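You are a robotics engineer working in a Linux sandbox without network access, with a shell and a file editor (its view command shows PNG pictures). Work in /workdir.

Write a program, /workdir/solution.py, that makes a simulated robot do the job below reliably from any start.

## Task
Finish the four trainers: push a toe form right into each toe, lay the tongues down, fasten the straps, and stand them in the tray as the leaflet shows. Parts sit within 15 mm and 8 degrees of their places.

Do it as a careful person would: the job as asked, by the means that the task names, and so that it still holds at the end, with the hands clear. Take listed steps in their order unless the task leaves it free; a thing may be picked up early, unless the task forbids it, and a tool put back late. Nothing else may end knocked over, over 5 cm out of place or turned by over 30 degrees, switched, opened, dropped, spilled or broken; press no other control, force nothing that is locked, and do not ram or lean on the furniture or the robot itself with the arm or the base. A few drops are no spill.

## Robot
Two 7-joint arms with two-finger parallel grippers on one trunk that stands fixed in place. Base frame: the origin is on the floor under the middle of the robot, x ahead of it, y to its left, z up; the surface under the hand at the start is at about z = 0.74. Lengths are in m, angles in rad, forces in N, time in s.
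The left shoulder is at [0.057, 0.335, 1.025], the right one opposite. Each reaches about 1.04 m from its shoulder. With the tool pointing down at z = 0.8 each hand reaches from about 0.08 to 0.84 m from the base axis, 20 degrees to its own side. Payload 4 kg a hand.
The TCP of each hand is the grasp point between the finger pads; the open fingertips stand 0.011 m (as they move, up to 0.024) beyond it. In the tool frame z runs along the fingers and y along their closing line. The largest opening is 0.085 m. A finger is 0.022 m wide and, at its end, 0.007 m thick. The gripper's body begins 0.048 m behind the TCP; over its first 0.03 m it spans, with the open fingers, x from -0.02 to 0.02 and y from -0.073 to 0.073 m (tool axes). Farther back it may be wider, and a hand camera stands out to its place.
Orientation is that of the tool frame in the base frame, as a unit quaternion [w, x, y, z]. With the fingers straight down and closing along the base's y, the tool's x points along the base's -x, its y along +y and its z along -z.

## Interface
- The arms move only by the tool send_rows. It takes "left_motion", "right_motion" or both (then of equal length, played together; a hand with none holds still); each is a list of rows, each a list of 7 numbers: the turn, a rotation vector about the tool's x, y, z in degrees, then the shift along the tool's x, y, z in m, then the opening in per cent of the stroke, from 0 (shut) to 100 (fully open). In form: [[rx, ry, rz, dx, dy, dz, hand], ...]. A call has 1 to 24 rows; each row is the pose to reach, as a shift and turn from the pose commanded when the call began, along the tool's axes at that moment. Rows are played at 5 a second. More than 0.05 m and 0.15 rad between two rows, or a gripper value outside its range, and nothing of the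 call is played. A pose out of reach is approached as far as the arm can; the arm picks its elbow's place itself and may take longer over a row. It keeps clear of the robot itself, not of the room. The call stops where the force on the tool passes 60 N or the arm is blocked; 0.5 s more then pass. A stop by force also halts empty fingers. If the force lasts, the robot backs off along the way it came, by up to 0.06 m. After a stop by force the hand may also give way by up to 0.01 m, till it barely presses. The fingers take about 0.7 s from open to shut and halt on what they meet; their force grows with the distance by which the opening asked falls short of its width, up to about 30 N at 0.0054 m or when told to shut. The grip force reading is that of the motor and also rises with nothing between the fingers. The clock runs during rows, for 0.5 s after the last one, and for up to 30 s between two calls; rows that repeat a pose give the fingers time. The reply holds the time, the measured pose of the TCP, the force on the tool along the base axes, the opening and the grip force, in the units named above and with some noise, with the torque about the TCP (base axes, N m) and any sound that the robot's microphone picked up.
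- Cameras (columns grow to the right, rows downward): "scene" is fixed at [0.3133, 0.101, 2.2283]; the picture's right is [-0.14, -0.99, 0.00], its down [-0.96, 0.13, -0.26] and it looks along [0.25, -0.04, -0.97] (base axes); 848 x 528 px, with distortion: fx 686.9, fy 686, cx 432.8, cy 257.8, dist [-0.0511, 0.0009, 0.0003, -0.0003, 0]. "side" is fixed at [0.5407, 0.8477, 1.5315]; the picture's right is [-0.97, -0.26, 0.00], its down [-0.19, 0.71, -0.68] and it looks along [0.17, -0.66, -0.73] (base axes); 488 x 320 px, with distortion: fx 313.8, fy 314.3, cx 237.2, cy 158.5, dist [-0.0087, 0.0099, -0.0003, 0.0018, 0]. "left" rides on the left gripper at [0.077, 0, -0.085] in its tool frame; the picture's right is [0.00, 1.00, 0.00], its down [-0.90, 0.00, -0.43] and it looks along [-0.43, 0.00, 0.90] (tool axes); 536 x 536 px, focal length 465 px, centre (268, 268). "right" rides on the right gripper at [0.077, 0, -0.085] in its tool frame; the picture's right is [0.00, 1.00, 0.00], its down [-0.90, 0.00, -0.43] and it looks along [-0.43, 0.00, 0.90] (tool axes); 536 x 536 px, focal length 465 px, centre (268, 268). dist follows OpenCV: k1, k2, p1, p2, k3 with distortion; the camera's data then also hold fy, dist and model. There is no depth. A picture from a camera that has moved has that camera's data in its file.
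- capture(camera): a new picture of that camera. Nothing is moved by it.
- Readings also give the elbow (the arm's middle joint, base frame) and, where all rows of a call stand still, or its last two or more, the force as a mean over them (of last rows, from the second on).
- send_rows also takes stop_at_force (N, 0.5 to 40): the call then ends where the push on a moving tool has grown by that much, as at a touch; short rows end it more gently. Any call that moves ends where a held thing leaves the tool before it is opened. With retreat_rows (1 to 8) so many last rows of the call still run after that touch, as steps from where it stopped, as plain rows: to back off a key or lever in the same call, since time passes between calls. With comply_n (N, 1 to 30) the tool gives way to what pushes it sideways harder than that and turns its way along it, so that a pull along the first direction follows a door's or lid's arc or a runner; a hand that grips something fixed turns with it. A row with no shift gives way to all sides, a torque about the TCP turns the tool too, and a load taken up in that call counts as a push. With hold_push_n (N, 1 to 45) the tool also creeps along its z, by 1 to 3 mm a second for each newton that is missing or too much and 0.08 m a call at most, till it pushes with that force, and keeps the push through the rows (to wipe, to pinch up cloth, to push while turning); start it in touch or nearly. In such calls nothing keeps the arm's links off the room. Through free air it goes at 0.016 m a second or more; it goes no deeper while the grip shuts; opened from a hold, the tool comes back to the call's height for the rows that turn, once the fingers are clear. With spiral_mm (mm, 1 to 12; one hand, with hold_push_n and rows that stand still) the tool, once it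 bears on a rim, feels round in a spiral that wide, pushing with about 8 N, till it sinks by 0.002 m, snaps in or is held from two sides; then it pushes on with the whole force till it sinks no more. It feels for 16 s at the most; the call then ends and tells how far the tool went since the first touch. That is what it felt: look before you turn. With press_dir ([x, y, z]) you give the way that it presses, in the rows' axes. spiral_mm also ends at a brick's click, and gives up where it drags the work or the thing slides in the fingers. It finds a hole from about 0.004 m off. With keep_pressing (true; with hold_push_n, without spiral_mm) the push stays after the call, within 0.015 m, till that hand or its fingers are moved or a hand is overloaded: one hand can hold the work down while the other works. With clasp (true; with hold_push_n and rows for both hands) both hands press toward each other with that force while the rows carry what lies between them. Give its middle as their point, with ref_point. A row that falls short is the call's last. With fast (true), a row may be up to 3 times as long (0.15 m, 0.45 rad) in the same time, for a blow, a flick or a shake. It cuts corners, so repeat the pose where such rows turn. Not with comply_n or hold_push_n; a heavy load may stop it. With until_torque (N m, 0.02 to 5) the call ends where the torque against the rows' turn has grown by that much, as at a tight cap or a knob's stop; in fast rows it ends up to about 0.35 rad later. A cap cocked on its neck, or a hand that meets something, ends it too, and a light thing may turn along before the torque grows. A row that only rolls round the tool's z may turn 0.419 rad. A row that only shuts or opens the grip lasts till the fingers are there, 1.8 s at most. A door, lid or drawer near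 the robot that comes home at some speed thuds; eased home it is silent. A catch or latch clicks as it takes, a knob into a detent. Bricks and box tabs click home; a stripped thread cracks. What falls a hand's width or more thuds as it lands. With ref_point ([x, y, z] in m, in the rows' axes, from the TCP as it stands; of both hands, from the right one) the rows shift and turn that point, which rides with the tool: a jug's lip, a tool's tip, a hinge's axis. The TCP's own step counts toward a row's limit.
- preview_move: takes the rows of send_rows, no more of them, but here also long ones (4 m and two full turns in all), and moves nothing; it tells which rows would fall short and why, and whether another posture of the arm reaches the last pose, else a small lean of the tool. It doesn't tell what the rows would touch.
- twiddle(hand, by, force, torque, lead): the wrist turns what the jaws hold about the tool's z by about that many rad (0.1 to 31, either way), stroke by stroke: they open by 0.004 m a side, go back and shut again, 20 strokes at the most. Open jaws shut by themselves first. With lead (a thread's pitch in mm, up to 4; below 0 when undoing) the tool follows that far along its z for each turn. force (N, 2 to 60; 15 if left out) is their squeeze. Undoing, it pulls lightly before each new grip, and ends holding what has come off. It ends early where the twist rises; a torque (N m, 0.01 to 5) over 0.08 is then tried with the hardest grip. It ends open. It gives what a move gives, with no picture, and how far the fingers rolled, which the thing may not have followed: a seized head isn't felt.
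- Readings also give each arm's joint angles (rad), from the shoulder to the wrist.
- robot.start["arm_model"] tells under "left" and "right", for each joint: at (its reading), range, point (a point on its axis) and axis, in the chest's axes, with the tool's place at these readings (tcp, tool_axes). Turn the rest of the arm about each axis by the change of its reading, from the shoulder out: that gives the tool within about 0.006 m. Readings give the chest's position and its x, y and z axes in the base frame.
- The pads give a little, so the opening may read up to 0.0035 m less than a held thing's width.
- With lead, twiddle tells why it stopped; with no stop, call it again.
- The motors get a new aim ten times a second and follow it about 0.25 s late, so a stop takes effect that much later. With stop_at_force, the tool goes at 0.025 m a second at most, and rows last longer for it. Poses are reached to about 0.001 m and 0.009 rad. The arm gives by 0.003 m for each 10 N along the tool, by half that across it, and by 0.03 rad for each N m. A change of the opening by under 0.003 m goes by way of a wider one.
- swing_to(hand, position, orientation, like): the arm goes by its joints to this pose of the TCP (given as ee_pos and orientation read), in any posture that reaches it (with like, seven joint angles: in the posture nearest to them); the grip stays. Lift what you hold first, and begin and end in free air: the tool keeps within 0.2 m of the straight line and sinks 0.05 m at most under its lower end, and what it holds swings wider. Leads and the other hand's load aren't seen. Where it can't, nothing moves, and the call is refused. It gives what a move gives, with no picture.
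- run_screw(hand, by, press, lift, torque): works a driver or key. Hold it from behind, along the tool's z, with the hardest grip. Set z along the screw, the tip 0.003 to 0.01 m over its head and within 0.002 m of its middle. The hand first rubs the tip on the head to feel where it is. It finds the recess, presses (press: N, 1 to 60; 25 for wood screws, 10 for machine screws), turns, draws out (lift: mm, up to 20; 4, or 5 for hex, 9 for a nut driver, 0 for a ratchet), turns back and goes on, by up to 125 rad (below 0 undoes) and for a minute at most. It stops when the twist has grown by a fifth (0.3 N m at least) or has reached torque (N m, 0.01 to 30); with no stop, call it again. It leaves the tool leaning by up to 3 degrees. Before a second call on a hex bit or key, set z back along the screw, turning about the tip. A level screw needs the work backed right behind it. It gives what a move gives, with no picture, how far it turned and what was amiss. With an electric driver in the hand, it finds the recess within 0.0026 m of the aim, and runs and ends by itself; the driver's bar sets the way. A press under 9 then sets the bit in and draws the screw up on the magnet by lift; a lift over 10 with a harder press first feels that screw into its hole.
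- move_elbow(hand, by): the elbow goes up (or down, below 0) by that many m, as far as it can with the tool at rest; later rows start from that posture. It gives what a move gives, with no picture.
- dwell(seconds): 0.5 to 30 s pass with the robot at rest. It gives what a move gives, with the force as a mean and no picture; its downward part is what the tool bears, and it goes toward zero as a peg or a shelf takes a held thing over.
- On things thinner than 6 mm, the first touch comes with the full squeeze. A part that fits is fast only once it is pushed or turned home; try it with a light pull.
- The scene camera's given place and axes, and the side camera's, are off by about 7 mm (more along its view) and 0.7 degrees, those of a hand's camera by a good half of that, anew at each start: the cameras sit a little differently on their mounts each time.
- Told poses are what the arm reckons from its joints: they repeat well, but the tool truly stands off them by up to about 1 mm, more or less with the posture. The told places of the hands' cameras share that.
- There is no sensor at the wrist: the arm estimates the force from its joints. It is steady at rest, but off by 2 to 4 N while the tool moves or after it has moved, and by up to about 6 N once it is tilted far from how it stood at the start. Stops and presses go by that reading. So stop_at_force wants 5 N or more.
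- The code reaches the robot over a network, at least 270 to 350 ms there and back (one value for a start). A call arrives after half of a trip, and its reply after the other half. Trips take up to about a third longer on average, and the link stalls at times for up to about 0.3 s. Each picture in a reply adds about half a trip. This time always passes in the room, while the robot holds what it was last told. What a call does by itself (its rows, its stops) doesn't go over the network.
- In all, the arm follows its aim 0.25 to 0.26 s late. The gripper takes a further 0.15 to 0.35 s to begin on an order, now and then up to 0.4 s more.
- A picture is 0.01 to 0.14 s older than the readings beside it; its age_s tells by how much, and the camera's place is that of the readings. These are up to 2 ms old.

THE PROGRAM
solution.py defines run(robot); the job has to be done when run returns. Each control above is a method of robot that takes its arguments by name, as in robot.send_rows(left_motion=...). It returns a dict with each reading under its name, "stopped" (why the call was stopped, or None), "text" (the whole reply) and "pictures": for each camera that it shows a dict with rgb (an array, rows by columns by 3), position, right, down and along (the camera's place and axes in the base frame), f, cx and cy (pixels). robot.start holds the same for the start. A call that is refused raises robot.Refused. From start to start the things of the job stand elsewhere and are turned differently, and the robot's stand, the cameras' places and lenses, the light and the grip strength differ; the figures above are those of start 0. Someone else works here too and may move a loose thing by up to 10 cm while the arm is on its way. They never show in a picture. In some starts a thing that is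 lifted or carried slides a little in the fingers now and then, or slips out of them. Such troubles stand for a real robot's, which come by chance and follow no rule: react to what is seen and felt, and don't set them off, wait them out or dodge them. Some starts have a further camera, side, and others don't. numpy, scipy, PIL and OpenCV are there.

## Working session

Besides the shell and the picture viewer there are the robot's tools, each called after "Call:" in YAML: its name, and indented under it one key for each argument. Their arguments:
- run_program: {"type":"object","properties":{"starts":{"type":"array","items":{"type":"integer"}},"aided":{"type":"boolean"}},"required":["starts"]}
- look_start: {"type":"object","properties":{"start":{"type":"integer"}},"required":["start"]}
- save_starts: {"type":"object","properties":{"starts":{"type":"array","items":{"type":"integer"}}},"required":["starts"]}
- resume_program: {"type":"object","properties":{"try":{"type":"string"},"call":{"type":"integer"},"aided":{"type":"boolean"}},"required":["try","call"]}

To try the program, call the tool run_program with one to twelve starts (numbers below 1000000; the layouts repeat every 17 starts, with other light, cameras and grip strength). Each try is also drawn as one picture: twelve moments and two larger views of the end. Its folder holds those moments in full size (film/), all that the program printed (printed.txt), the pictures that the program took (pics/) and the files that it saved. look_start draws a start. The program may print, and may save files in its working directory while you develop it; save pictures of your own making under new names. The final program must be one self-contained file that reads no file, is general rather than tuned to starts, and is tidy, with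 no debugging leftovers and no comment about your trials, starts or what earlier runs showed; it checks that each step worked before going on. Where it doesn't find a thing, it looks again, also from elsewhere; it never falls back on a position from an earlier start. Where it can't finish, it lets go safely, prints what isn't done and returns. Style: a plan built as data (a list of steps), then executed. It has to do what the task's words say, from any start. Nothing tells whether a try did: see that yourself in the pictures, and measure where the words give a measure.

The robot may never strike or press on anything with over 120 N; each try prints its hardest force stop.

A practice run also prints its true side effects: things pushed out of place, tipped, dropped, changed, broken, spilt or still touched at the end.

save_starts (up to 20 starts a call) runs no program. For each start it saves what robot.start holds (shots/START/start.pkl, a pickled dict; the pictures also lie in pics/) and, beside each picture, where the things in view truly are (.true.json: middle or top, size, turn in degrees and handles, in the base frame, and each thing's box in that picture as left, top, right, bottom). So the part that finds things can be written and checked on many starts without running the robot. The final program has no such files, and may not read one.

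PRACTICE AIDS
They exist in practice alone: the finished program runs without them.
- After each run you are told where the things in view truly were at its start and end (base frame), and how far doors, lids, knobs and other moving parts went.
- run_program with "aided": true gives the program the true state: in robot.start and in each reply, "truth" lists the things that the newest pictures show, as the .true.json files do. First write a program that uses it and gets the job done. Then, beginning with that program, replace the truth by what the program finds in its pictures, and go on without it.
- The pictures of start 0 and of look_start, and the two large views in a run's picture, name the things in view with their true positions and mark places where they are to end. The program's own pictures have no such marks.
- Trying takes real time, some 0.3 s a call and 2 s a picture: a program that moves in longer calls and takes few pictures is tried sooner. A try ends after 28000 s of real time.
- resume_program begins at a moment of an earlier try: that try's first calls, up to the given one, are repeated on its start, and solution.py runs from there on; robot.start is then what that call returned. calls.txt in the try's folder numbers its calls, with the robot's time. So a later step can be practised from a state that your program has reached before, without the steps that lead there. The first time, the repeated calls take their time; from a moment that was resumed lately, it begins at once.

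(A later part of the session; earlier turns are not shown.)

```bash
cd /workdir && cat src/4_*.py src/5_*.py
```

```text
# -------------------------------------------------------------------------------------- arms

class Arm:
    """Kinematics of one arm. Joint angles are in radians, a row for each of several postures."""

    def __init__(self, start, side):
        model = start["arm_model"][side]
        chest = pose(start["chest position"], np.array(start["chest axes"]).T)
        self.at, (self.low, self.high) = np.array(model["at"]), np.array(model["range"]).T
        self.points = carry(chest, model["point"])
        self.axes = np.array(model["axis"]) @ chest[:3, :3].T
        self.axes /= np.linalg.norm(self.axes, axis=1, keepdims=True)
        self.tool = chest @ pose(model["tcp"], np.array(model["tool_axes"]).T)
        self.screws = np.zeros((7, 4, 4))
        self.screws[:, :3, :3] = np.cross(np.eye(3), self.axes[:, None])
        self.screws[:, :3, 3] = np.cross(self.points, self.axes)
        (self.upright,), (joints,), (axes,) = self.forward(np.zeros((1, 7)))
        self.senses = np.sign(axes[range(7), [2, 1, 2, 1, 2, 1, 2]])
        self.shoulder = np.r_[joints[0, :2], joints[1, 2]]
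        self.upper, self.fore, self.wrist = np.diff([*joints[[1, 3, 5], 2], self.upright[2, 3]])
        self.reach = self.upper + self.fore - 0.007

    def forward(self, angles):
        change = (angles - self.at)[..., None, None]
        links = (np.eye(4) + np.sin(change) * self.screws
                 + (1 - np.cos(change)) * (self.screws @ self.screws))
        frames = np.stack(list(itertools.accumulate(links.swapaxes(0, 1), np.matmul)), 1)
        joints = (frames[..., :3, :3] @ self.points[..., None])[..., 0] + frames[..., :3, 3]
        axes = (frames[..., :3, :3] @ self.axes[..., None])[..., 0]
        return frames[:, -1] @ self.tool, joints, axes

    def toward(self, angles, goal, rounds):
        """Least change of the joints that brings the tool to a pose, and what is still amiss."""
        for _ in range(rounds):
            tool, joints, axes = self.forward(angles)
            error = np.hstack([goal[:3, 3] - tool[:, :3, 3],
                               0.15 * np.cross(tool[:, :3, :3], goal[None, :3, :3], axis=1).sum(2)])
            slopes = np.dstack([np.cross(axes, tool[:, None, :3, 3] - joints), 0.3 * axes])
            gram = slopes.swapaxes(1, 2) @ slopes + 5e-5 * np.eye(6)
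            change = (slopes @ np.linalg.solve(gram, error[..., None]))[..., 0]
            change /= np.maximum(1, np.abs(change).max(1, keepdims=True) / 0.2)
            angles = np.clip(angles + change, self.low, self.high)
        return angles, np.linalg.norm(error, axis=1)

    def wrist_offset(self, tool):
        return tool[:3, 3] - self.wrist * tool[:3, 2] - self.shoulder

    def reaches(self, tool):
        return 0.30 < np.linalg.norm(self.wrist_offset(tool)) <= self.reach

    def drawn_in(self, tool, spare=0.002):
        """The pose, moved level toward the shoulder if it is out of reach."""
        offset = self.wrist_offset(tool)
        most = math.sqrt(max((self.reach - spare) ** 2 - offset[2] ** 2, 0))
        return shifted(tool, *offset[:2] * min(0, most / np.linalg.norm(offset[:2]) - 1))

    def bearing(self, place):
        return math.degrees(math.atan2(place[1] - self.shoulder[1], place[0] - self.shoulder[0]))

    def postures(self, tool):
        """Postures for a pose, with the elbow swung to several places and the wrist either way."""
        offset = self.wrist_offset(tool)
        distance = np.linalg.norm(offset)
        ahead = offset / distance
        aside = np.cross((0, 0, 1), ahead) / np.linalg.norm(ahead[:2])
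        along = (self.upper ** 2 - self.fore ** 2 + distance ** 2) / (2 * distance)
        out = math.sqrt(max(self.upper ** 2 - along ** 2, 1e-4))

        def point_at(frame, direction, sign=None):
            x, y, z = frame.T @ direction
            sign = sign or math.copysign(1, x)
            twist, bend = math.atan2(sign * y, sign * x), sign * math.atan2(math.hypot(x, y), z)
            return [twist, bend], frame @ Rotation.from_euler("ZY", (twist, bend)).as_matrix()

        seeds = []
        for swing, sign in itertools.product(np.radians([0, 12, -12, 25, -25, 45, -45]), (1, -1)):
            elbow = along * ahead + out * (math.cos(swing) * np.cross(ahead, aside)
                                           + math.sin(swing) * aside)
            shoulder_angles, frame = point_at(np.eye(3), elbow)
            elbow_angles, frame = point_at(frame, offset - elbow, 1)
            wrist_angles, frame = point_at(frame, tool[:3, 2], sign)
            spin = math.radians(heading(frame.T @ tool[:3, :3] @ self.upright[:3, :3].T))
            seeds.append(self.senses * (shoulder_angles + elbow_angles + wrist_angles + [spin]))
        angles, error = self.toward(np.clip(seeds, self.low, self.high), tool, 8)
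        return angles[error < 0.0005]

    def follow(self, angles, path):
        """Joint angles (posture, step, joint) along a path, for the postures that can keep to it."""
        trail, worst = [angles], np.zeros(len(angles))
        for goal in path:
            angles, error = self.toward(angles, goal, 4)
            trail.append(angles)
            worst = np.maximum(worst, error)
        return np.stack(trail, 1)[worst < 0.001]


class Hand:
    """One arm with its gripper and camera, as the robot's controls drive them."""

    def __init__(self, robot, side):
        self.robot, self.side, self.arm = robot, side, Arm(robot.start, side)
        self.mount = CAMERA_MOUNT
        self.rest = pose(self.arm.shoulder + (0.38, 0, 0.07), aim(pitch=10))
        self.load = self.grip = None  # the held thing, posed in the tool frame, and how it is held
        self.trail = []  # the poses passed since the fingers last took hold
        self.read(robot.start)
        self.asked_pose, self.asked_gap = self.pose, self.gap

    def read(self, reply):
        w, x, y, z = reply[f"{self.side}_orientation"]
        self.pose = pose(reply[f"{self.side}_ee_pos"], Rotation.from_quat((x, y, z, w)).as_matrix())
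        self.gap = float(np.clip(reply[f"{self.side}_finger_gap"], 0, FULL_GAP))
        self.angles = np.array(reply[f"{self.side}_joint angles"])

    def move(self, goals, step=0.03, touch=None):
        """Go through the poses. False if the tool was stopped, as by a touch of that force."""
        path = subdivided(self.asked_pose, goals, step, min(7.5, 600 * step))
        options = {"stop_at_force": touch} if touch else {}
        while path:
            part, path = path[:24], path[24:]
            rows = [np.r_[Rotation.from_matrix(change[:3, :3]).as_rotvec(degrees=True),
                          change[:3, 3], 100 * self.asked_gap / FULL_GAP].tolist()
                    for change in inverse(self.asked_pose) @ np.array(part)]
            reply = self.robot.send_rows(**{f"{self.side}_motion": rows}, **options)
            self.read(reply)
            if not reply["stopped"] and "out of reach" not in reply["text"]:
                self.asked_pose = part[-1]
                self.trail += part
                continue
            distances = [math.dist(self.pose[:3, 3], tool[:3, 3]) for tool in part]
            self.asked_pose = self.pose
            self.trail += part[:np.argmin(distances)]
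            if "left the tool" in str(reply["stopped"]) and not self.load:
                path = subdivided(self.pose, part[np.argmin(distances):] + path, step)
            elif reply["stopped"] or distances[-1] > 0.003:
                return False
        return True

    def must_move(self, goals, step=0.03, touch=None):
        if not self.move(goals, step, touch):
            raise Setback(f"the {self.side} hand was stopped on its way")

    def set_gap(self, gap, halt=0.0):
        """Ask for an opening and wait for the fingers to get there, or to the width of a halt."""
        gap = min(gap, FULL_GAP)
        if abs(gap - self.asked_gap) > 0.001:
            self.asked_gap = gap
            self.move([self.asked_pose] * 2)
            if abs(self.gap - max(gap, halt)) > 0.004:
                self.move([self.asked_pose] * 3)

    def swing(self, goal, posture):
        x, y, z, w = Rotation.from_matrix(goal[:3, :3]).as_quat().tolist()
        try:
            reply = self.robot.swing_to(hand=self.side, position=goal[:3, 3].tolist(),
                                        orientation=[w, x, y, z], like=posture.tolist())
        except self.robot.Refused:
            return False
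        self.read(reply)
        self.asked_pose = self.pose if reply["stopped"] else goal
        return not reply["stopped"]

    def capture(self):
        return self.robot.capture(camera=self.side)["pictures"][self.side]

    def picture(self):
        return Picture(self.capture(), self.mount, self.gap)

    def take(self, thing, grip):
        self.set_gap(grip.width - grip.squeeze, grip.width)
        self.load, self.grip = replace(thing, pose=inverse(grip.tool)), grip
        self.trail = [self.asked_pose]

    def feels_something(self):
        return self.gap > self.asked_gap + 0.0008

    def feel_hold(self):
        if not self.feels_something() or abs(self.gap - self.grip.width) > self.grip.leeway:
            raise Setback(f"the {self.side} hand has no proper hold")

    def held(self):
        """The held thing where it is now, in a list that is empty if there is none."""
        return [replace(self.load, pose=self.pose @ self.load.pose)] if self.load else []


# ---------------------------------------------------------------------------------- planning

SAFE_Z = TABLE_Z + 0.215
WALL_GAP = 0.012  # beyond the table's sides everything counts as wall
LEAST_ROOM = 0.002
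AMPLE_ROOM = 0.012
STRAP_GIVE = mm(0, 0, 0, 4, 0, 0)  # the hand's sides may brush the strap of the shoe they work on


@dataclass
class Leg:
    goals: list
    gap: float
    work: Thing = None  # what the fingers, but not the rest of the hand, may touch
    load: Thing = None  # what is carried clear of everything, posed in the tool frame


@dataclass
class Motion:
    cost: float
    hand: Hand
    legs: list
    purpose: object = None
    entry: np.ndarray = None
    posture: np.ndarray = None

    def resembles(self, other):
        difference = np.abs(self.legs[0].goals[0] - other.legs[0].goals[0])
        return difference[:3, :3].max() < 0.1 and difference[:3, 3].max() < 0.012


@lru_cache(maxsize=None)
def hand_shape(gap):
    boxes = hand_boxes(gap)
    outline = corners(boxes).reshape(-1, 3)
    return np.float32(boxes), np.vstack([outline, outline * (1, -1, 1)])


def distance_to_boxes(tools, boxes, cloud):
    local = np.float32((cloud - tools[:, None, :3, 3]) @ tools[:, :3, :3]).reshape(-1, 3)
    local[:, 1] = np.abs(local[:, 1])
    low, high = boxes[:, ::2], boxes[:, 1::2]
    near = local[np.all((local > low.min(0) - AMPLE_ROOM) & (local < high.max(0) + AMPLE_ROOM), 1)]
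    outside = np.maximum(0, np.maximum(low - near[:, None], near[:, None] - high))
    return math.sqrt((outside ** 2).sum(2).min(initial=AMPLE_ROOM ** 2))


def over(hand, tool, height):
    return hand.arm.drawn_in(shifted(tool, z=height))


def cheapest(motions):
    return min((motion for motion in motions if motion and math.isfinite(motion.cost)),
               key=lambda motion: motion.cost, default=None)


class Planner:
    """Chooses among motions, given the things that they have to keep clear of."""

    def __init__(self, table, things, fruitless):
        self.front, self.right, self.left = table.front, table.right - WALL_GAP, table.left + WALL_GAP
        self.fruitless = fruitless
        self.cloud = np.vstack([np.zeros((1, 3))] + [thing.cloud() for thing in things])
        self.tree = cKDTree(self.cloud)

    def wall_room(self, points):
        return min(points[..., 1].min() - self.right, self.left - points[..., 1].max())

    def room_for(self, points):
        nearest = self.tree.query(points.reshape(-1, 3), distance_upper_bound=0.02)[0].min()
        return min(nearest - 0.003, self.wall_room(points), AMPLE_ROOM)

    def room(self, tools, leg):
        tools = np.array(tools)
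        boxes, outline = hand_shape(leg.gap)

        def swept(points):
            return points @ tools[:, :3, :3].swapaxes(1, 2) + tools[:, None, :3, 3]

        points = swept(outline)
        low, high = points.min((0, 1)) - AMPLE_ROOM, points.max((0, 1)) + AMPLE_ROOM
        if points[..., 2].min() < TABLE_Z + 0.001 or self.wall_room(points) < LEAST_ROOM:
            return 0
        if leg.work and distance_to_boxes(tools, boxes[3:] - STRAP_GIVE, leg.work.cloud()) == 0:
            return 0
        near = self.cloud[np.all((self.cloud > low) & (self.cloud < high), 1)]
        room = min(self.wall_room(points), distance_to_boxes(tools, boxes, near))
        if leg.load and room >= LEAST_ROOM:
            room = min(room, self.room_for(swept(leg.load.cloud()[::2])))
        return room

    def raised(self, hand, tool, leg):
        """The pose, lifted over everything on the table and kept well off the walls."""
        points = carry(tool, np.vstack([hand_shape(leg.gap)[1]]
                                       + ([leg.load.cloud()] if leg.load else [])))
        aside = (max(0, self.right + 0.03 - points[:, 1].min())
                 + min(0, self.left - 0.03 - points[:, 1].max()))
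        rise = max(0, SAFE_Z - points[:, 2].min())
        return hand.arm.drawn_in(shifted(tool, 0, aside, rise), 0.012)

    def strain(self, arm, trails):
        """How unwelcome each trail of joint angles is; infinite where the arm would not fit."""
        joints = arm.forward(trails.reshape(-1, 7))[1].reshape(*trails.shape, 3)
        ys = joints[:, :, [3, 5], 1]
        wall = np.minimum(ys - self.right, self.left - ys).min((1, 2)) - 0.058
        slack = np.minimum(trails - arm.low, arm.high - trails).min(1)
        fastest = np.abs(np.diff(trails, axis=1)).max((1, 2), initial=0)
        cost = (4 * (np.maximum(0, 0.45 - slack) ** 2).sum(1) + 3 * ramp(wall, 0.04, 0) ** 2
                + 10 * np.maximum(0, fastest - 0.25)
                + (trails ** 2).mean(1) @ (0.03, 0, 0.1, 0, 0.15, 0, 0.03))
        fits = (wall > 0) & (slack.min(1) > 0.06) & (joints[:, :, 3, 2].min(1) > SAFE_Z + 0.05)
        return np.where(fits, cost, np.inf)

    def posture_for(self, hand, entry, path):
        """The best posture in which to begin a path, with its cost."""
        trails = hand.arm.follow(hand.arm.postures(entry), path)
        if not len(trails):
            return math.inf, None
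        costs = self.strain(hand.arm, trails)
        choice = (costs + 0.02 * ((trails[:, 0] - hand.angles) ** 2).sum(1)).argmin()
        return costs[choice], trails[choice, 0]

    def swing_is_clear(self, hand, posture):
        """Whether the joints can turn evenly to a posture, even if the tool sags on the way."""
        trail = np.linspace(hand.angles, posture, 32)[1:]
        tools = hand.arm.forward(trail)[0]
        tools[:, 2, 3] -= 0.025
        return (self.room(tools, Leg([], hand.gap)) > LEAST_ROOM
                and np.isfinite(self.strain(hand.arm, trail[None, 5:])[0]))

    def rough_cost(self, motion):
        """The cost as far as the given poses alone tell it."""
        arm = motion.hand.arm
        if (not all(arm.reaches(goal) for leg in motion.legs for goal in leg.goals)
                or any(map(motion.resembles, self.fruitless))):
            return math.inf
        return motion.cost + self.crowding((leg.goals, leg) for leg in motion.legs)

    def crowding(self, stretches):
        least = AMPLE_ROOM
        for tools, leg in stretches:
            least = min(least, self.room(tools, leg))
            if least < LEAST_ROOM:
                return math.inf
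        return 3 * ramp(least, AMPLE_ROOM, LEAST_ROOM) ** 2

    def complete(self, motion):
        """The motion with its way in from above, a last leg back up, its posture and full cost."""
        hand, first, last = motion.hand, motion.legs[0], motion.legs[-1]
        entry = self.raised(hand, first.goals[0], first)
        legs = motion.legs + [replace(last, goals=[self.raised(hand, last.goals[-1], last)])]
        starts = [entry] + [leg.goals[-1] for leg in legs]
        cost = motion.cost + self.crowding((subdivided(start, leg.goals, 0.012, 5), leg)
                                           for start, leg in zip(starts, legs))
        if math.isinf(cost):
            return replace(motion, cost=cost)
        path = subdivided(entry, [goal for leg in legs for goal in leg.goals], 0.03)
        strain, posture = self.posture_for(hand, entry, path)
        return replace(motion, cost=cost + strain, legs=legs, entry=entry, posture=posture)

    def least_rise(self, hand, tool, leg):
        """By how much a pose has to be lifted to be well clear of the table and the things on it."""
        def room_at(rise):
            return self.room([shifted(over(hand, tool, rise), z=-0.006)], leg)

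        least = max(0, TABLE_Z + 0.025 - carry(tool, leg.load.cloud())[:, 2].min())
        enough = room_at(0.25)
        return next((rise for rise in np.arange(least, 0.25, 0.016) if room_at(rise) >= enough), 0.25)

    def low_ways(self, hand, start, goal, leg):
        """Ways, straight and bowed, that go no higher than the things under them demand."""
        line = [start, *subdivided(start, [shifted(goal, z=start[2, 3] - goal[2, 3])], 0.03, 7.4)]
        shares = np.linspace(0, 1, len(line))
        along_x, along_y = (goal - start)[:2, 3]
        outward = np.array([along_y, -along_x]) * math.copysign(1, along_y)
        for bow in (0, 0.14, 0.28):
            track = [shifted(tool, *outward * 4 * bow * share * (1 - share))
                     for tool, share in zip(line, shares)]
            rises = [self.least_rise(hand, tool, leg) for tool in track[1:-1]]
            rises = np.r_[0, rises, goal[2, 3] - start[2, 3]]
            behind, ahead = np.maximum.accumulate(rises), np.maximum.accumulate(rises[::-1])[::-1]
            rises = np.minimum(np.r_[behind[1:], behind[-1]], np.r_[ahead[0], ahead[:-1]])
            way = subdivided(start, [*map(partial(over, hand), track, rises), goal], 0.04)
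            if self.room(subdivided(way[0], way, 0.02), leg) >= LEAST_ROOM:
                yield way

    def peril(self, way, load):
        """What a fall on the way would cost: more from higher up and nearer the table's edge."""
        x, _, z = (np.array(way) @ load.pose)[:, :3, 3].T
        return float(((z - TABLE_Z) * (1.5 + 3 * ramp(x - self.front, 0.25, 0.05))).sum())

    def linked(self, pick, then):
        """Two complete motions as one, in one posture and joined by the least perilous way."""
        hand, arrival = pick.hand, then.legs[0]
        ways = self.low_ways(hand, pick.legs[-2].goals[-1], arrival.goals[0], arrival)
        for way in sorted(ways, key=partial(self.peril, load=arrival.load)):
            legs = [*pick.legs[:-1], replace(arrival, goals=way), *then.legs]
            path = subdivided(pick.entry, [goal for leg in legs for goal in leg.goals], 0.04)
            strain, posture = self.posture_for(hand, pick.entry, path)
            if math.isfinite(strain):
                cost = pick.cost + then.cost + strain + self.peril(way, arrival.load)
                return Motion(cost, hand, legs, (pick.purpose, then.purpose), pick.entry, posture)
        return None

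    def ranked(self, motions):
        """The feasible motions, roughly the cheapest first; each is worked out only when due."""
        queue = [(motion.cost, number, 0, motion) for number, motion in enumerate(motions)]
        heapq.heapify(queue)
        while queue:
            cost, number, stage, motion = heapq.heappop(queue)
            if stage == 2:
                yield motion
                continue
            if stage == 0:
                cost = self.rough_cost(motion)
            else:
                motion = self.complete(motion)
                cost = motion.cost - 0.3
            if math.isfinite(cost):
                heapq.heappush(queue, (cost, number, stage + 1, motion))

    def best(self, motions):
        return next(self.ranked(motions), None)
```

```bash
cd /workdir && cat src/6_*.py src/7_*.py
```

```text
# --------------------------------------------------------------------- families of motions

@dataclass
class Grip:
    cost: float
    tool: np.ndarray  # in the thing's frame
    opening: float
    width: float
    squeeze: float  # by how much less than that width the fingers are asked for
    leeway: float = 0.011


def fingertips(place, rotation, gap=0.0):
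    """The tool pose that has its fingertips at a place given in millimetres."""
    return pose(mm(*place) - finger_reach(gap) * rotation[:, 2], rotation)


def waist_grip(cost, x, pitch, roll=0, spin=0):
    """A form's sides are parallel only round its middle; the pads' lowest corners go to x."""
    rotation = aim(0, pitch, roll, spin)
    corner = 11 * rotation[:, 0] * -np.sign(round(rotation[2, 0], 3))
    lower = 0.00045 * abs(roll)
    tool = fingertips((x, 0, 1000 * (WAIST_HEIGHT - lower)) - corner, rotation, WAIST)
    return Grip(cost, tool, 0.064, WAIST + lower / 2, 0.003 + lower / 2)


def rim_grip(cost, pitch, spin=0):
    """An upturned form is held by its rim, where that is widest."""
    lean = math.sin(math.radians(pitch))
    tool = fingertips((5 + 2 * lean, 0, 16 + 18 * lean ** 2), aim(0, pitch, 0, spin), RIM)
    return Grip(cost, tool, 0.076, RIM, 0.004)


# Only a form that is held from behind can be led nose first into a shoe, or be turned over.
LEAD_GRIPS = [waist_grip((50 - pitch) / 30, 5, pitch) for pitch in (50, 45, 40)]
FLIP_GRIPS = [rim_grip((60 - pitch) / 3, pitch) for pitch in (60, 55)]
RIM_GRIPS = [rim_grip((pitch / 45) ** 2, pitch, spin) for pitch in range(-60, 61, 10) for spin in (0, 180)]
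WAIST_GRIPS = [waist_grip((roll / 6) ** 2 + (pitch / 45) ** 2 + abs(x - 4) / 10, x, pitch, roll, spin)
               for x in (4, -2, 10) for pitch in range(-60, 61, 10) for spin in (0, 180)
               for roll in (0, 4, -4, 8, -8)]
SHOE_GRIPS = [Grip(((pitch - 5) / 20) ** 2, fingertips((-32, 0, 53), aim(0, pitch, 0, spin), 0.085),
                   0.085, 0.073, 0.073)
              for pitch in range(-35, 36, 5) for spin in (0, 180)]
COLLAR_GRIPS = [Grip(2 + (pitch / 25) ** 2,
                     fingertips((-52, 25 * side, 64), aim(10 * side, pitch, 0, spin), 0.008),
                     0.028, 0.008, 0.008, 0.006)
                for side in (1, -1) for pitch in range(-30, 41, 10) for spin in (0, 180)]


def carry_grips(form):
    return RIM_GRIPS if form.upturned else WAIST_GRIPS


def motion(cost, hand, legs, purpose=None):
    """A candidate motion; it costs more the farther the camera is turned round to the robot."""
    tool = legs[0].goals[-1]
    twist = wrapped(heading(tool) - hand.arm.bearing(tool[:3, 3]))
    return Motion(cost + (twist / 150) ** 2, hand, legs, purpose)


def looks(hand, spot, height, table, yaws=None):
    """Camera poses that show a spot from that height over the table, steeply if possible."""
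    for slant, yaw in itertools.product((8, 16, 24, 32, 40), yaws or (0, hand.arm.bearing(spot))):
        rotation = aim(yaw, 25.5 + slant)
        back = turn("z", yaw)[:, 0] * (TABLE_Z + height - spot[2]) * math.tan(math.radians(slant))
        x, y = spot[:2] - back[:2]
        camera = (x, np.clip(y, table.right + 0.1, table.left - 0.1), TABLE_Z + height)
        tool = pose(camera - rotation @ CAMERA_MOUNT[:3, 3], rotation)
        yield Motion(slant / 10 + abs(yaw) / 60, hand, [Leg([tool], FULL_GAP)])


def label_looks(hand, tray, distance):
    spot = carry(tray.pose, (-TRAY_HALF[0], 0, 0.01))
    for slant, yaw in itertools.product((35, 28), (0, 20, -20, 35, -35)):
        rotation = aim(heading(tray.pose) + yaw, slant + 14)
        camera = spot - aim(heading(tray.pose) + yaw, slant)[:, 2] * (distance + 0.1)
        tool = pose(camera - rotation @ CAMERA_MOUNT[:3, 3], rotation)
        yield Motion((35 - slant) / 10 + abs(yaw) / 40, hand, [Leg([tool], FULL_GAP)])


def picks(hand, form, grips):
    for grip in grips:
        tool = form.pose @ grip.tool
        if hand.arm.reaches(tool):
            yield motion(grip.cost, hand, [Leg([over(hand, tool, 0.05)], grip.opening, form),
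                                           Leg([tool], grip.opening, form),
                                           Leg([over(hand, tool, 0.025)], grip.width)], grip)


def set_downs(hand, grip, form):
    """Let a form go in the pose that it is given with."""
    tool, load = form.pose @ grip.tool, replace(form, pose=inverse(grip.tool))
    if hand.arm.reaches(tool):
        yield motion(0, hand, [Leg([over(hand, tool, 0.025)], grip.width, load=load),
                               Leg([over(hand, tool, 0.012), tool], grip.width),
                               Leg([tool, over(hand, tool, 0.05)], grip.opening)], grip)


def slides(start):
    """How a form can be pushed about: (spot and direction of the push, the poses it passes)."""
    rim = [(-57, 0, 0), (51, 0, 180)] + [
        (x, side * y, -side * way) for side in (1, -1) for x, y, way in
        ((-44, 18, 78), (-28, 22, 85), (0, 26, 90), (24, 24, 98), (34, 21, 108))]
    for (x, y, way), count in itertools.product(rim, (3, 5, 7, 9)):
        push = turn("z", way)[:, 0]
        swing = (x * push[1] - y * push[0]) / FORM_SPREAD ** 2
        advance = 10 / (1 + (FORM_SPREAD * swing) ** 2)
        stride = level(*mm(*push[:2]) * advance, math.degrees(swing * advance))
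        yield level(*mm(x, y), way), list(itertools.accumulate([start] + [stride] * count, np.matmul))


def run_up(tool, way, points):
    """How far the shut fingers can go that way before they meet one of the points."""
    boxes = hand_boxes(0)[:4]
    boxes[:, 2] = -boxes[:, 3]
    local = np.repeat(carry(inverse(tool), points), 2, axis=1)
    crossings = (local[:, None] - boxes) / np.repeat(way @ tool[:3, :3] + 1e-9, 2)
    enter, leave = np.sort(crossings.reshape(-1, 3, 2)).T
    return enter.max(0)[enter.max(0) < leave.min(0)].min(initial=math.inf)


def nudges(hand, form, spot, trail):
    """Shut fingers push or draw a form by a spot, so that it passes through the trail of poses."""
    bearing = hand.arm.bearing(trail[0][:3, 3])
    tips = (4, 18) if spot[0, 3] < -0.02 else (4,)
    for pitch, yaw, tip in itertools.product((14, 20, 26, 32, 38, 45, 54), (0, 25, -25), tips):
        rotation = aim(bearing + yaw, pitch)
        place = mm(0, 0, tip + 11 * math.sin(math.radians(pitch)))

        def at(frame, standoff=0.0):
            tool, way = fingertips(1000 * carry(frame @ spot, place), rotation), (frame @ spot)[:3, 0]
            return shifted(tool, *way * (min(run_up(tool, way, carry(frame, form.surface)), 0) - standoff))

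        if hand.arm.reaches(begin := at(trail[0], 0.008)) and hand.arm.reaches(at(trail[-1])):
            end = at(trail[-1], 0.008)
            yield motion((pitch / 40) ** 4 + abs(yaw) / 80 + tip / 20 + 120 * max(spot[0, 3], 0), hand,
                         [Leg([over(hand, begin, 0.05)], 0), Leg([begin], 0),
                          Leg([at(frame) for frame in trail[1::2]], 0),
                          Leg([end, over(hand, end, 0.05)], 0)], trail[-1])


def fork_leg(shoe, gap, *points):
    return Leg([shoe.pose @ fingertips((x, 0, z), aim(pitch=pitch), FORK) for x, z, pitch in points],
               gap, shoe)


def fork_legs(shoe):
    """Round the tail of a form that is lodged between the collars, down with it, and away."""
    return [fork_leg(shoe, WAIST + 0.013, (-47.5, 116, 4)),
            fork_leg(shoe, FORK, (-41, 102, 4), (-39, 89, 8), (-36, 85, 12)),
            fork_leg(shoe, FORK + 0.010, (-50, 125, 8))]


def form_easings(hand, shoe):
    """The same from high up, for a form that is perched on the collars."""
    _, down, away = fork_legs(shoe)
    above = fork_leg(shoe, FORK, (-56, 152, 4)).goals
    yield motion(0, hand, [fork_leg(shoe, 0.07, (-60, 165, 4)), replace(down, goals=above + down.goals),
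                           away])


def form_tippings(hand, shoe):
    """Pinch the tail of a form that stands bolt upright in a shoe and tip it back."""
    yield motion(0, hand, [fork_leg(shoe, 0.046, (2, 160, 0), (2, 122, 0)),
                           fork_leg(shoe, 0.022, (-20, 119, 0), (-45, 108, 0)),
                           fork_leg(shoe, 0.050, (-52, 135, 0))])


def extractions(hand, shoe, x):
    """Pinch the tail of a form that lies on its side in a shoe, and draw it out."""
    def at(back, up):
        return shoe.pose @ fingertips((x - back, 0, 91 + up), aim(pitch=20), 0.03)

    form = shoe.pose @ pose(mm(x + 20, 0, 65), turn("y", 47)) @ ON_SIDE
    grip = Grip(0, inverse(form) @ at(0, 0), 0.075, 0.03, 0.021, 0.03)
    yield motion(0, hand, [Leg([at(10, 50)], grip.opening, shoe), Leg([at(0, 0)], grip.opening, shoe),
                           Leg([at(18, 30), at(25, 90)], grip.width, shoe)], grip)


def insertions(hand, shoe, grip=LEAD_GRIPS[0]):
    """Lodge a form nose first between the collars, then ease it through."""
    def rim_at(*points):
        return [shoe.pose @ pose(mm(x, 0, z), turn("y", dip)) @ pose(mm(7, 0, -2.5)) @ grip.tool
                for x, z, dip in points]

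    yield motion(0, hand, [Leg(rim_at((-50, 165, 58)), WAIST, shoe, Form(inverse(grip.tool))),
                           Leg(rim_at((-48, 128, 58)), WAIST, shoe),
                           Leg(rim_at((-30, 95, 58), (-30.5, 92.5, 52), (-34, 92.5, 46)), WAIST, shoe),
                           *fork_legs(shoe)], grip)


def strokes(hand, shoe, after, cost, lead, stroke, leave, gaps=(0, 0)):
    """Fingers come in, feel their way on a shoe and go on briskly; points are (x, y, z, rotation)."""
    def leg(points, gap, work):
        return Leg([shoe.pose @ fingertips(point[:3], point[3], gaps[0]) for point in points],
                   gap, work)

    return motion(cost, hand, [leg(lead, gaps[0], shoe), leg(stroke, gaps[0], after),
                               leg(leave, gaps[1], after)])


def heel_strokes(hand, shoe):
    """One finger of the open hand slips down between heel and form and edges the form on."""
    for spin, pitch in itertools.product((90, -90), (0, 6)):
        def pad_at(*points):
            return [(x - 500 * FULL_GAP, 0, z - 500 * FULL_GAP * math.radians(pitch),
                     aim(0, pitch, 0, spin)) for x, z in points]

        yield strokes(hand, shoe, shoe, pitch / 3, pad_at((-83, 122)),
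                      pad_at((-83, 77), (-94, 74), (-94, 63), (-84, 60), (-70, 52), (-44, 52)),
                      pad_at((-50, 55), (-50, 125)), (FULL_GAP, FULL_GAP))


def form_pushes(hand, shoe, seat=Seat(50)):
    """Shut fingers meet a form's tail high up, steer it to the middle and push it on."""
    meeting, aside = -22 - min(seat.shortfall, 52), np.clip(1.3 * seat.skew, -7, 7)
    behind = np.clip(meeting - 6, -79, -45)
    if seat.lie != "flat":
        behind, feel, push = -48, [(-48, 0, 52)], (-45, 0, 50)
    elif seat.shortfall > 38:
        feel, push = [(behind, 0, 84), (behind + 12, aside / 2, 79)], (-38, aside / 2, 58)
    else:
        feel, push = [(behind, 0, 52), (meeting, aside, 50)], (-8, 0, 50)
    leave = [push] * 3 + [(push[0] - 14, 0, push[2] + 2), (push[0] - 20, 0, 125)]
    for pitch in (0, 6, -6, 12):
        yield strokes(hand, shoe, shoe, abs(pitch) / 6,
                      *([(*point, aim(pitch=pitch)) for point in points]
                        for points in ([(behind, 0, 135)], feel, leave)))


def form_presses(hand, shoe, seat=Seat(20)):
    """The fingers open between heel and form, and so press it home with a firmer push."""
    middle = np.clip(-22 - seat.shortfall, -66, -41)
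    for spin, pitch in itertools.product((90, -90), (0, 6)):
        lean, behind = aim(0, pitch, 0, spin), min(middle, -55)
        yield strokes(hand, shoe, shoe, pitch / 3, [(behind, 0, 122, lean)],
                      [(behind, 0, 55, lean), (middle, 0, 55, lean)], [(middle, 0, 125, lean)],
                      (0, 0.052))


def form_steerings(hand, shoe, seat):
    """The fingers slip round the tail of a form that lies askew and bring it to the middle."""
    tail, goal = np.clip(1.3 * seat.skew, -14, 14), -math.copysign(3, seat.skew)
    for pitch, lean in itertools.product((8, 14), (0.8, 0)):
        def at(*points):
            return [(x - max(seat.shortfall, 0), y, z, aim(0, pitch, lean * y)) for x, y, z in points]

        yield strokes(hand, shoe, shoe, pitch / 6 - lean, at((-32, 0, 125)),
                      at((-32, 0, 54), (-25, tail, 54), (-7, tail, 54), (-7, goal, 54), (-26, goal, 54)),
                      at((-32, 0, 54), (-32, 0, 125)), (0.022, 0.022))


def tongue_strokes(hand, shoe):
    for pitch, roll in itertools.product((10, 0, 20, 30), (0, 12, -12)):
        lean = aim(0, pitch, roll)
        path = [(62, 128), (35, 128), (15, 124), (0, 118), (-10, 112), (-14, 106), (-14, 100)]
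        yield strokes(hand, shoe, replace(shoe, tongue_down=True),
                      abs(pitch - 10) / 10 + abs(roll) / 8, [(62, 0, 165, lean)],
                      [(x, 0, z, lean) for x, z in path], [(-8, 0, 150, lean)])


def strap_strokes(hand, shoe):
    for pitch, roll in itertools.product((5, -5, 15, 25), (0, 12, 24, 34, -12)):
        def at(y, z, share):
            return 5, shoe.side * y, z, aim(0, pitch, shoe.side * roll * share)

        lean = max(roll, 0)
        path = [(100 - lean / 4, 157 + lean / 3, 1), (75 - lean / 4, 148 + lean / 4, 0.8),
                (55, 135, 0.5), (40, 122, 0.2), (28, 112, 0), (20, 105, 0), (18, 100, 0), (18, 87, 0)]
        yield strokes(hand, shoe, replace(shoe, strapped=True),
                      abs(pitch - 5) / 10 + (roll / 20) ** 2, [at(path[0][0], 195, 1)],
                      [at(*point) for point in path], [at(18, 140, 0)])


def shoe_moves(hand, shoe, goal, grips, heights):
    """Grip a shoe, take it at one of the heights to a goal, turning either way, and let go."""
    shortest = wrapped(heading(goal) - heading(shoe.pose))
    swings = [shortest] + ([shortest - math.copysign(360, shortest)] if abs(shortest) > 100 else [])
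    for grip, height, swing in itertools.product(grips, heights, swings):
        begin, end = shoe.pose @ grip.tool, goal @ grip.tool
        if not (hand.arm.reaches(begin) and hand.arm.reaches(end)):
            continue
        shares = np.linspace(0, 1, 2 + int(abs(swing) / 20))
        way = [hand.arm.drawn_in(level(*(shoe.pose + share * (goal - shoe.pose))[:2, 3],
                                       heading(shoe.pose) + share * swing, TABLE_Z + height)
                                 @ grip.tool) for share in shares]
        clear = min(height, 0.035)
        load = replace(shoe, pose=inverse(grip.tool))
        yield motion(grip.cost + 10 * height + abs(swing) / 360, hand,
                     [Leg([over(hand, begin, 0.06)], grip.opening, shoe),
                      Leg([begin], grip.opening, shoe),
                      Leg([shifted(begin, z=clear), way[0]], grip.width),
                      Leg(way[1:], grip.width, load=load),
                      Leg([shifted(end, z=clear), end], grip.width),
                      Leg([end, over(hand, end, 0.06)], grip.opening, replace(shoe, pose=goal))],
                     (grip, goal))


# ------------------------------------------------------------------- what is on the table

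# The leaflet's order of the bays, from the left as seen from the heel side.
BAY_ORDER = [("blue", -1), ("blue", 1), ("green", -1), ("green", 1)]
LEAST_LIKENESS = {Shoe: 0.57, Form: 0.70, Tray: 0.72}


class Bench:
    """Where the things are believed to be. Forms that are in a shoe or a hand are not listed."""

    def __init__(self):
        self.table = self.tray = self.leaflet = None
        self.shoes, self.forms = [], []
        self.missing = set()  # things that were not where they were last seen
        self.fruitless = []  # motions that did not do their work in the present step

    def things(self, *but):
        return [thing for thing in (*self.shoes, *self.forms, self.tray, self.leaflet)
                if thing and thing not in but and thing not in self.missing]

    def loose(self, *but):
        return self.things(self.tray, self.leaflet, *but)

    def planner(self, *but):
        return Planner(self.table, self.things(*but), self.fruitless)

    def mask(self, picture, thing, held=()):
        """The pixels that can tell about a thing; the floor is as dark as a form."""
        mask = picture.besides([*self.loose(thing), *held])
        return mask & self.table.mask(picture) if isinstance(thing, Form) else mask

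    def discover(self, pictures):
        """Add what these pictures show and is not known yet. True once everything is found."""
        self.table = find_table(pictures)
        for picture in pictures:
            known = {(shoe.colour, shoe.side) for shoe in self.shoes}
            for shoe in find_shoes(picture, [Shoe(None, *kind) for kind in BAY_ORDER], self.shoes):
                if (shoe.colour, shoe.side) not in known:
                    known.add((shoe.colour, shoe.side))
                    self.shoes.append(shoe)
        self.tray = self.tray or find_tray(pictures, self.shoes)
        for picture in pictures:
            self.forms += find_forms(picture, self.tray, self.mask(picture, Form(None)))
        if self.tray:
            self.leaflet = find_leaflet(pictures, self.table, self.things(self.leaflet))
        return len(self.shoes) == len(BAY_ORDER) <= len(self.forms) and bool(self.tray)

    def track(self, picture, subject):
        """Return the things that a picture shows; its subject and what has moved get new poses."""
        seen = []
        for thing in (*self.loose(), self.tray):
            mask, is_tray = self.mask(picture, thing), thing is self.tray
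            if picture.in_view(thing, mask | is_tray) < (0.88 if is_tray else 0.6):
                continue
            fitted = fit(thing, [(picture, mask)], 0.032 if is_tray else 0.004)[1]
            in_doubt = (thing is subject and isinstance(thing, Form)
                        and (thing.upturned or lies_upturned(fitted, picture)))
            if in_doubt or likeness(fitted, picture, mask) < LEAST_LIKENESS[type(thing)]:
                self.missing.add(thing)
                continue
            distance, angle = apart(fitted.pose, thing.pose)
            if thing is subject or distance > 0.007 or angle > 5:
                thing.pose = fitted.pose
            self.missing.discard(thing)
            seen.append(thing)
        return seen + self.rediscover(picture)

    def rediscover(self, picture):
        seen = []
        for thing in filter(self.missing.__contains__, (*self.shoes, *self.forms, self.tray)):
            others = self.loose()
            if isinstance(thing, Shoe):
                found = find_shoes(picture, [thing], others)
            elif isinstance(thing, Form):
                found = find_forms(picture, self.tray, self.mask(picture, thing))
            else:
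                found = list(filter(None, [find_tray([picture], others)]))
                found += [Tray(tray.pose @ level(0, 0, 180)) for tray in found]
            if found:
                nearest = min(found, key=lambda new: np.dot(apart(new.pose, thing.pose), (1, 0.001)))
                vars(thing).update(vars(nearest))
                self.missing.discard(thing)
                seen.append(thing)
        return seen
```

```bash
cd /workdir && sed -n 1,300p src/8_*.py
```

```text
# ---------------------------------------------------------------------------------- the work

def require(chosen, what):
    if not chosen:
        raise Setback(f"found no way to {what}")
    return chosen


class Worker:
    def __init__(self, robot):
        self.hands = [Hand(robot, side) for side in HANDS]
        self.tries, self.seats = Counter(), {}
        self.bench = Bench()
        self.bench.table = Table(0.0, *(hand.arm.shoulder[1] * 1.4 for hand in self.hands[::-1]))

    # Getting about

    def rise(self, hand):
        goal = self.bench.planner().raised(hand, hand.asked_pose, Leg([], hand.gap))
        rise = goal[2, 3] - hand.pose[2, 3]
        if rise > 0.01:
            hand.must_move([over(hand, hand.asked_pose, rise), goal], 0.02)

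    def travel(self, hand, goal, posture):
        planner = self.bench.planner()
        self.rise(hand)
        if planner.swing_is_clear(hand, posture) and hand.swing(goal, posture):
            return
        resting = planner.posture_for(hand, hand.rest, [])[1]
        if not (planner.swing_is_clear(hand, resting) and hand.swing(hand.rest, resting)):
            hand.must_move([pose(hand.rest[:3, 3], aim(heading(hand.asked_pose)))])
            hand.swing(hand.rest, resting)
        if not (planner.swing_is_clear(hand, posture) and hand.swing(goal, posture)):
            hand.must_move([goal])

    def retire(self, hand):
        if math.dist(hand.pose[:3, 3], hand.rest[:3, 3]) > 0.02:
            self.travel(hand, hand.rest, self.bench.planner().posture_for(hand, hand.rest, [])[1])

    def begin(self, chosen, what):
        """Take the hand to the start of a motion, with the other hand out of its way."""
        hand = require(chosen, what).hand
        for other in self.hands:
            if other is not hand:
                self.retire(other)
        self.rise(hand)
        hand.set_gap(chosen.legs[0].gap)
        self.travel(hand, chosen.entry, chosen.posture)
        return hand, [leg.goals for leg in chosen.legs]

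    def best(self, family, thing, *details, hands=None):
        return self.bench.planner(thing).best(
            option for hand in hands or self.hands for option in family(hand, thing, *details))

    # Looking

    def face(self, spot, height, hands=None, yaws=None):
        options = [replace(option, cost=option.cost + 2 * abs(spot[1] - hand.pose[1, 3]))
                   for hand in hands or self.hands
                   for option in looks(hand, np.asarray(spot), height, self.bench.table, yaws)]
        return self.begin(self.bench.planner().best(options), "look there")[0]

    def survey_views(self, thorough):
        """(hand, spot, yaws); views that are turned against each other tie down a camera's mount."""
        for hand in self.hands:
            y = hand.arm.shoulder[1]
            views = [(0.76, 0.1, None), (0.78, y + 0.1, None), (0.72, y, None),
                     (0.70, 1.3 * y + 0.06, [math.copysign(60, y)]),
                     (0.72, 0.5 * y + 0.04, [math.copysign(30, -y)])]
            if thorough:
                views = [(0.95, y - 0.1, None), (0.95, y + 0.25, None), (0.65, y + 0.3, None),
                         (0.62, y - 0.1, None)]
            yield from ((hand, (*spot, TABLE_Z), yaws) for *spot, yaws in views)

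    def survey(self):
        """Calibrate the hand cameras and find the table and everything on it."""
        shots = []
        for thorough in (False, True):
            for hand, spot, yaws in self.survey_views(thorough):
                with suppress(Setback):
                    shots.append((hand, self.face(spot, 0.55, [hand], yaws).capture()))
            for hand in self.hands:
                hand.mount = calibrate_mount([shot for by, shot in shots if by is hand])
            if self.bench.discover([Picture(shot, by.mount, FULL_GAP) for by, shot in shots]):
                break
        if not self.bench.tray:
            raise Setback("the tray was not found")
        self.read_label()

    def read_label(self):
        """Turn the tray's frame round if the wall that faces the robot bears no label."""
        tray = self.bench.tray
        for distance in (0.30, 0.25, 0.35):
            hand = self.begin(self.bench.planner().best(
                option for hand in self.hands for option in label_looks(hand, tray, distance)),
                "read the tray's label")[0]
            contrast = label_contrast(hand.picture(), tray)
            if contrast and not 1.12 < contrast < 1.35:
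                break
        if not contrast:
            raise Setback("the tray's wall could not be seen")
        if contrast < 1.22:
            tray.pose = tray.pose @ level(0, 0, 180)

    def show(self, thing, spot, height):
        """A picture of a spot, with the poses brought up to date; None if the thing is not in it."""
        picture = self.face(spot, height).picture()
        return picture if thing in self.bench.track(picture, thing) else None

    def search(self, thing):
        """Look for a thing round where it was, then over the whole table."""
        spots = {spot for thorough in (False, True)
                 for _, spot, yaws in self.survey_views(thorough) if not yaws}
        spots = sorted(spots, key=lambda spot: math.dist(spot, thing.pose[:3, 3]))
        if not any(self.show(thing, spot, 0.55) for spot in [thing.pose[:3, 3], *spots]):
            self.bench.missing.discard(thing)
            if thing in self.bench.forms:
                self.bench.forms.remove(thing)
            raise Setback(f"the {thing} is nowhere to be seen")

    def look_at(self, thing):
        """A picture from right over a thing, with all poses brought up to date."""
        x, z, height = {Form: (0, 20, 0.34), Shoe: (-30, 55, 0.39), Tray: (0, 15, 0.55)}[type(thing)]
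        for _ in range(3):
            for lost in list(self.bench.missing):
                if lost in self.bench.missing:
                    self.search(lost)
            before = thing.pose
            picture = self.show(thing, carry(before, mm(x, 0, z)), height)
            if not picture:
                self.bench.missing.add(thing)
            elif apart(before, thing.pose)[0] < 0.03:
                return picture
        raise Setback(f"lost sight of the {thing}")

    def inspect(self, shoe):
        """See how far the work on a shoe has come; a laid tongue hides the form."""
        picture = self.look_at(shoe)
        shoe.tongue_down, shoe.strapped = closures(picture, shoe)
        if shoe.seat and not shoe.tongue_down:
            shoe.seat = form_seat(picture, shoe)

    def glance(self, hand, thing):
        """Make sure from close by that a thing is still where the hand is heading for it."""
        picture = hand.picture()
        mask = self.bench.mask(picture, thing, hand.held())
        if picture.in_view(thing, mask) > 0.15:
            best = fit(thing, [(picture, mask)], 0.004, 0.001)[0]
            if picture.score(thing, mask) <= max(0.72 * best, 0):
                raise Setback(f"the {thing} is not where it was")

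    # Holding things

    def let_go(self, hand):
        """Open the fingers; returns the thing, now believed to stand right below."""
        (thing,), hand.load = hand.held(), None
        hand.set_gap(max(hand.gap + 0.01, hand.grip.opening))
        floor = TRAY_FLOOR if self.bench.tray.holds(thing.pose[:3, 3]) else 0
        resting = level(*thing.pose[:2, 3], heading(thing.pose), TABLE_Z + floor)
        if isinstance(thing, Form):
            self.bench.forms.append(thing)
        else:
            thing = next(shoe for shoe in self.bench.shoes if str(shoe) == str(thing))
        thing.pose = resting
        return thing

    def put_back(self, hand):
        """Take the held thing back the way it came and stand it where it was."""
        start, *way = hand.trail
        hand.move([tool for tool in way[::-1] if math.dist(tool[:3, 3], start[:3, 3]) > 0.02])
        hand.move([start], 0.005, touch=6)

    def recover(self):
        """After a setback: put down gently what the hands still hold and bring them up."""
        for hand in self.hands:
            if hand.load:
                hand.move([hand.asked_pose] * 3)
                if hand.feels_something():
                    self.put_back(hand)
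                self.bench.missing.add(self.let_go(hand))
            with suppress(Setback):
                self.rise(hand)

    # Toe forms

    def carry_form(self, form, chosen, out_of=None):
        """Pick a form up and take it to where it is wanted; returns the legs that are left."""
        hand, (hover, down, lift, way, arrive, *_) = self.begin(chosen, "pick up a toe form")
        hand.must_move(hover)
        self.glance(hand, out_of or form)
        deeper = shifted(down[-1], z=-0.002 * min(len(self.bench.fruitless), 3))
        self.bench.fruitless.append(chosen)
        if not hand.move([deeper], 0.005, touch=8) and hand.pose[2, 3] > down[-1][2, 3] + 0.004:
            raise Setback("the fingers came down on something")
        hand.take(form, chosen.purpose[0])
        if not out_of:
            self.bench.forms.remove(form)
        hand.feel_hold()
        hand.must_move(subdivided(hand.asked_pose, lift, 0.013) + way + arrive, 0.041)
        hand.feel_hold()
        self.bench.fruitless.clear()
        return chosen.legs[5:]

    def move_form(self, form, chosen, out_of=None):
        hand, (lower, away, leave) = chosen.hand, self.carry_form(form, chosen, out_of)
        hand.must_move(lower.goals[:1])
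        hand.move(lower.goals[1:], 0.005, touch=6)
        self.let_go(hand)
        hand.must_move(away.goals[1:], 0.012)
        hand.must_move(leave.goals)

    def insert_form(self, form, shoe, chosen):
        hand, shoe.seat = chosen.hand, Seat()
        near, lodge, *fork, _ = self.carry_form(form, chosen)
        self.glance(hand, shoe)
        hand.must_move(near.goals, 0.015)
        hand.set_gap(hand.asked_gap - 0.0035, WAIST)
        if not hand.move(lodge.goals, 0.005, touch=8) and hand.pose[2, 3] > lodge.goals[0][2, 3] + 0.008:
            raise Setback(f"the form did not go into the {shoe}")
        hand.load = None
        self.work_fork(hand, fork)

    def plan_delivery(self, planner, form, ways_in):
        """The motion that takes a form from where it lies to one of the ways into a shoe."""
        return cheapest(planner.linked(pick, way_in) for way_in in ways_in
                        if (pick := planner.best(picks(way_in.hand, form, [way_in.purpose]))))

    def tray_spots(self, planner, form, way_in):
        """(rough cost, whether it can go on from there, form at a free place in the tray)."""
        def stretch(thing):
            return max(math.dist(way_in.hand.arm.shoulder, thing.pose[:3, 3]), 0.68)

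        spots = []
        for bay, x, yaw in itertools.product(range(4), (-0.055, 0, 0.055), range(0, 360, 15)):
            there = replace(form, pose=self.bench.tray.bay(bay) @ level(x, 0, yaw))
            if planner.room_for(there.cloud()) < 0.006:
                continue
            cost = np.dot(apart(form.pose, there.pose), (8, 0.01)) - 8 * x + 3 * abs(bay - 1.5)
            if pick := planner.best(picks(way_in.hand, there, [way_in.purpose])):
                onward = pick.cost + np.dot(apart(pick.entry, way_in.entry), (8, 0.02))
                spots.append((cost + onward, True, there))
            elif stretch(there) < stretch(form) - 0.02:
                spots.append((cost + 18 * stretch(there), False, there))
        return sorted(spots, key=lambda spot: spot[0])

    def plan_staging(self, planner, form, ways_in):
        """The motion that sets a form down in the tray, turned for a grip from behind."""
        def with_spots(pick):
            for cost, final, there in spots:
                if down := planner.best(set_downs(pick.hand, pick.purpose, there)):
                    yield pick, replace(down, cost=down.cost + pick.purpose.cost + cost), final and there

        grips = list(itertools.islice(planner.ranked(
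            option for hand in self.hands for option in picks(hand, form, carry_grips(form))), 12))
        spots = self.tray_spots(planner, form, ways_in[0]) if grips else []
        pairs = sorted((pair for pick in grips for pair in itertools.islice(with_spots(pick), 4)),
                       key=lambda pair: pair[0].cost + pair[1].cost)
        moves = (planner.linked(pick, down) for pick, down, there in pairs
                 if not there or self.plan_delivery(planner, there, ways_in[:1]))
        return cheapest(itertools.islice(filter(None, moves), 8))

    def plan_nudge(self, planner, form):
        """The first of the fewest and surest pushes that leave a form where it can be gripped."""
        hand = min(self.hands, key=lambda hand: math.dist(hand.arm.shoulder, form.pose[:3, 3]))
        wrists = np.array([carry(grip.tool, (0, 0, -hand.arm.wrist)) for grip in carry_grips(form)])
        queue, reached, numbers = [], {}, itertools.count()

        def branch(start, spent, first):
            for spot, trail in slides(start):
                stretch = np.linalg.norm(carry(trail[-1], wrists) - hand.arm.shoulder, axis=1).min()
                outlook = 3 + 100 * max(0, stretch + 0.05 - hand.arm.reach)
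                heapq.heappush(queue, (spent + outlook, next(numbers), first, (spent, spot, trail)))

        def hindrance(trail):
            """Only a short push may brush the form against its neighbours."""
            swept = np.vstack([carry(frame, form.surface * 0.9) for frame in trail[1:]])
            if not self.bench.table.bears(swept):
                return math.inf
            room = planner.room_for(swept)
            return ramp(room, 0.008, 0.001) if room > 0.001 else 5 if len(trail) <= 4 else math.inf

        branch(form.pose, 0, None)
        while queue and len(reached) < 150:
            *_, first, slide = heapq.heappop(queue)
            if not slide:
                return first
            spent, spot, trail = slide
            cell = (*np.round(trail[-1][:2, 3] / 0.015), round(heading(trail[-1]) / 12))
            if (cell in reached or math.isinf(spent := spent + hindrance(trail))
                    or not (push := planner.best(nudges(hand, form, spot, trail)))):
                continue
            spent, reached[cell] = spent + push.cost / 2, first or push
            grips = list(itertools.takewhile(bool, (
                planner.best(picks(hand, replace(form, pose=frame), carry_grips(form))) for frame in trail[:-3:-1])))
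            if grips:
                outlook = sum(grip.cost for grip in grips) / 3 + 4 * (2 - len(grips))
                heapq.heappush(queue, (spent + outlook, next(numbers), reached[cell], None))
            branch(trail[-1], spent + 1, reached[cell])
        firsts = [first for *_, first, slide in sorted(queue) if not slide]
        return next(iter(firsts or reached.values()), None)
```

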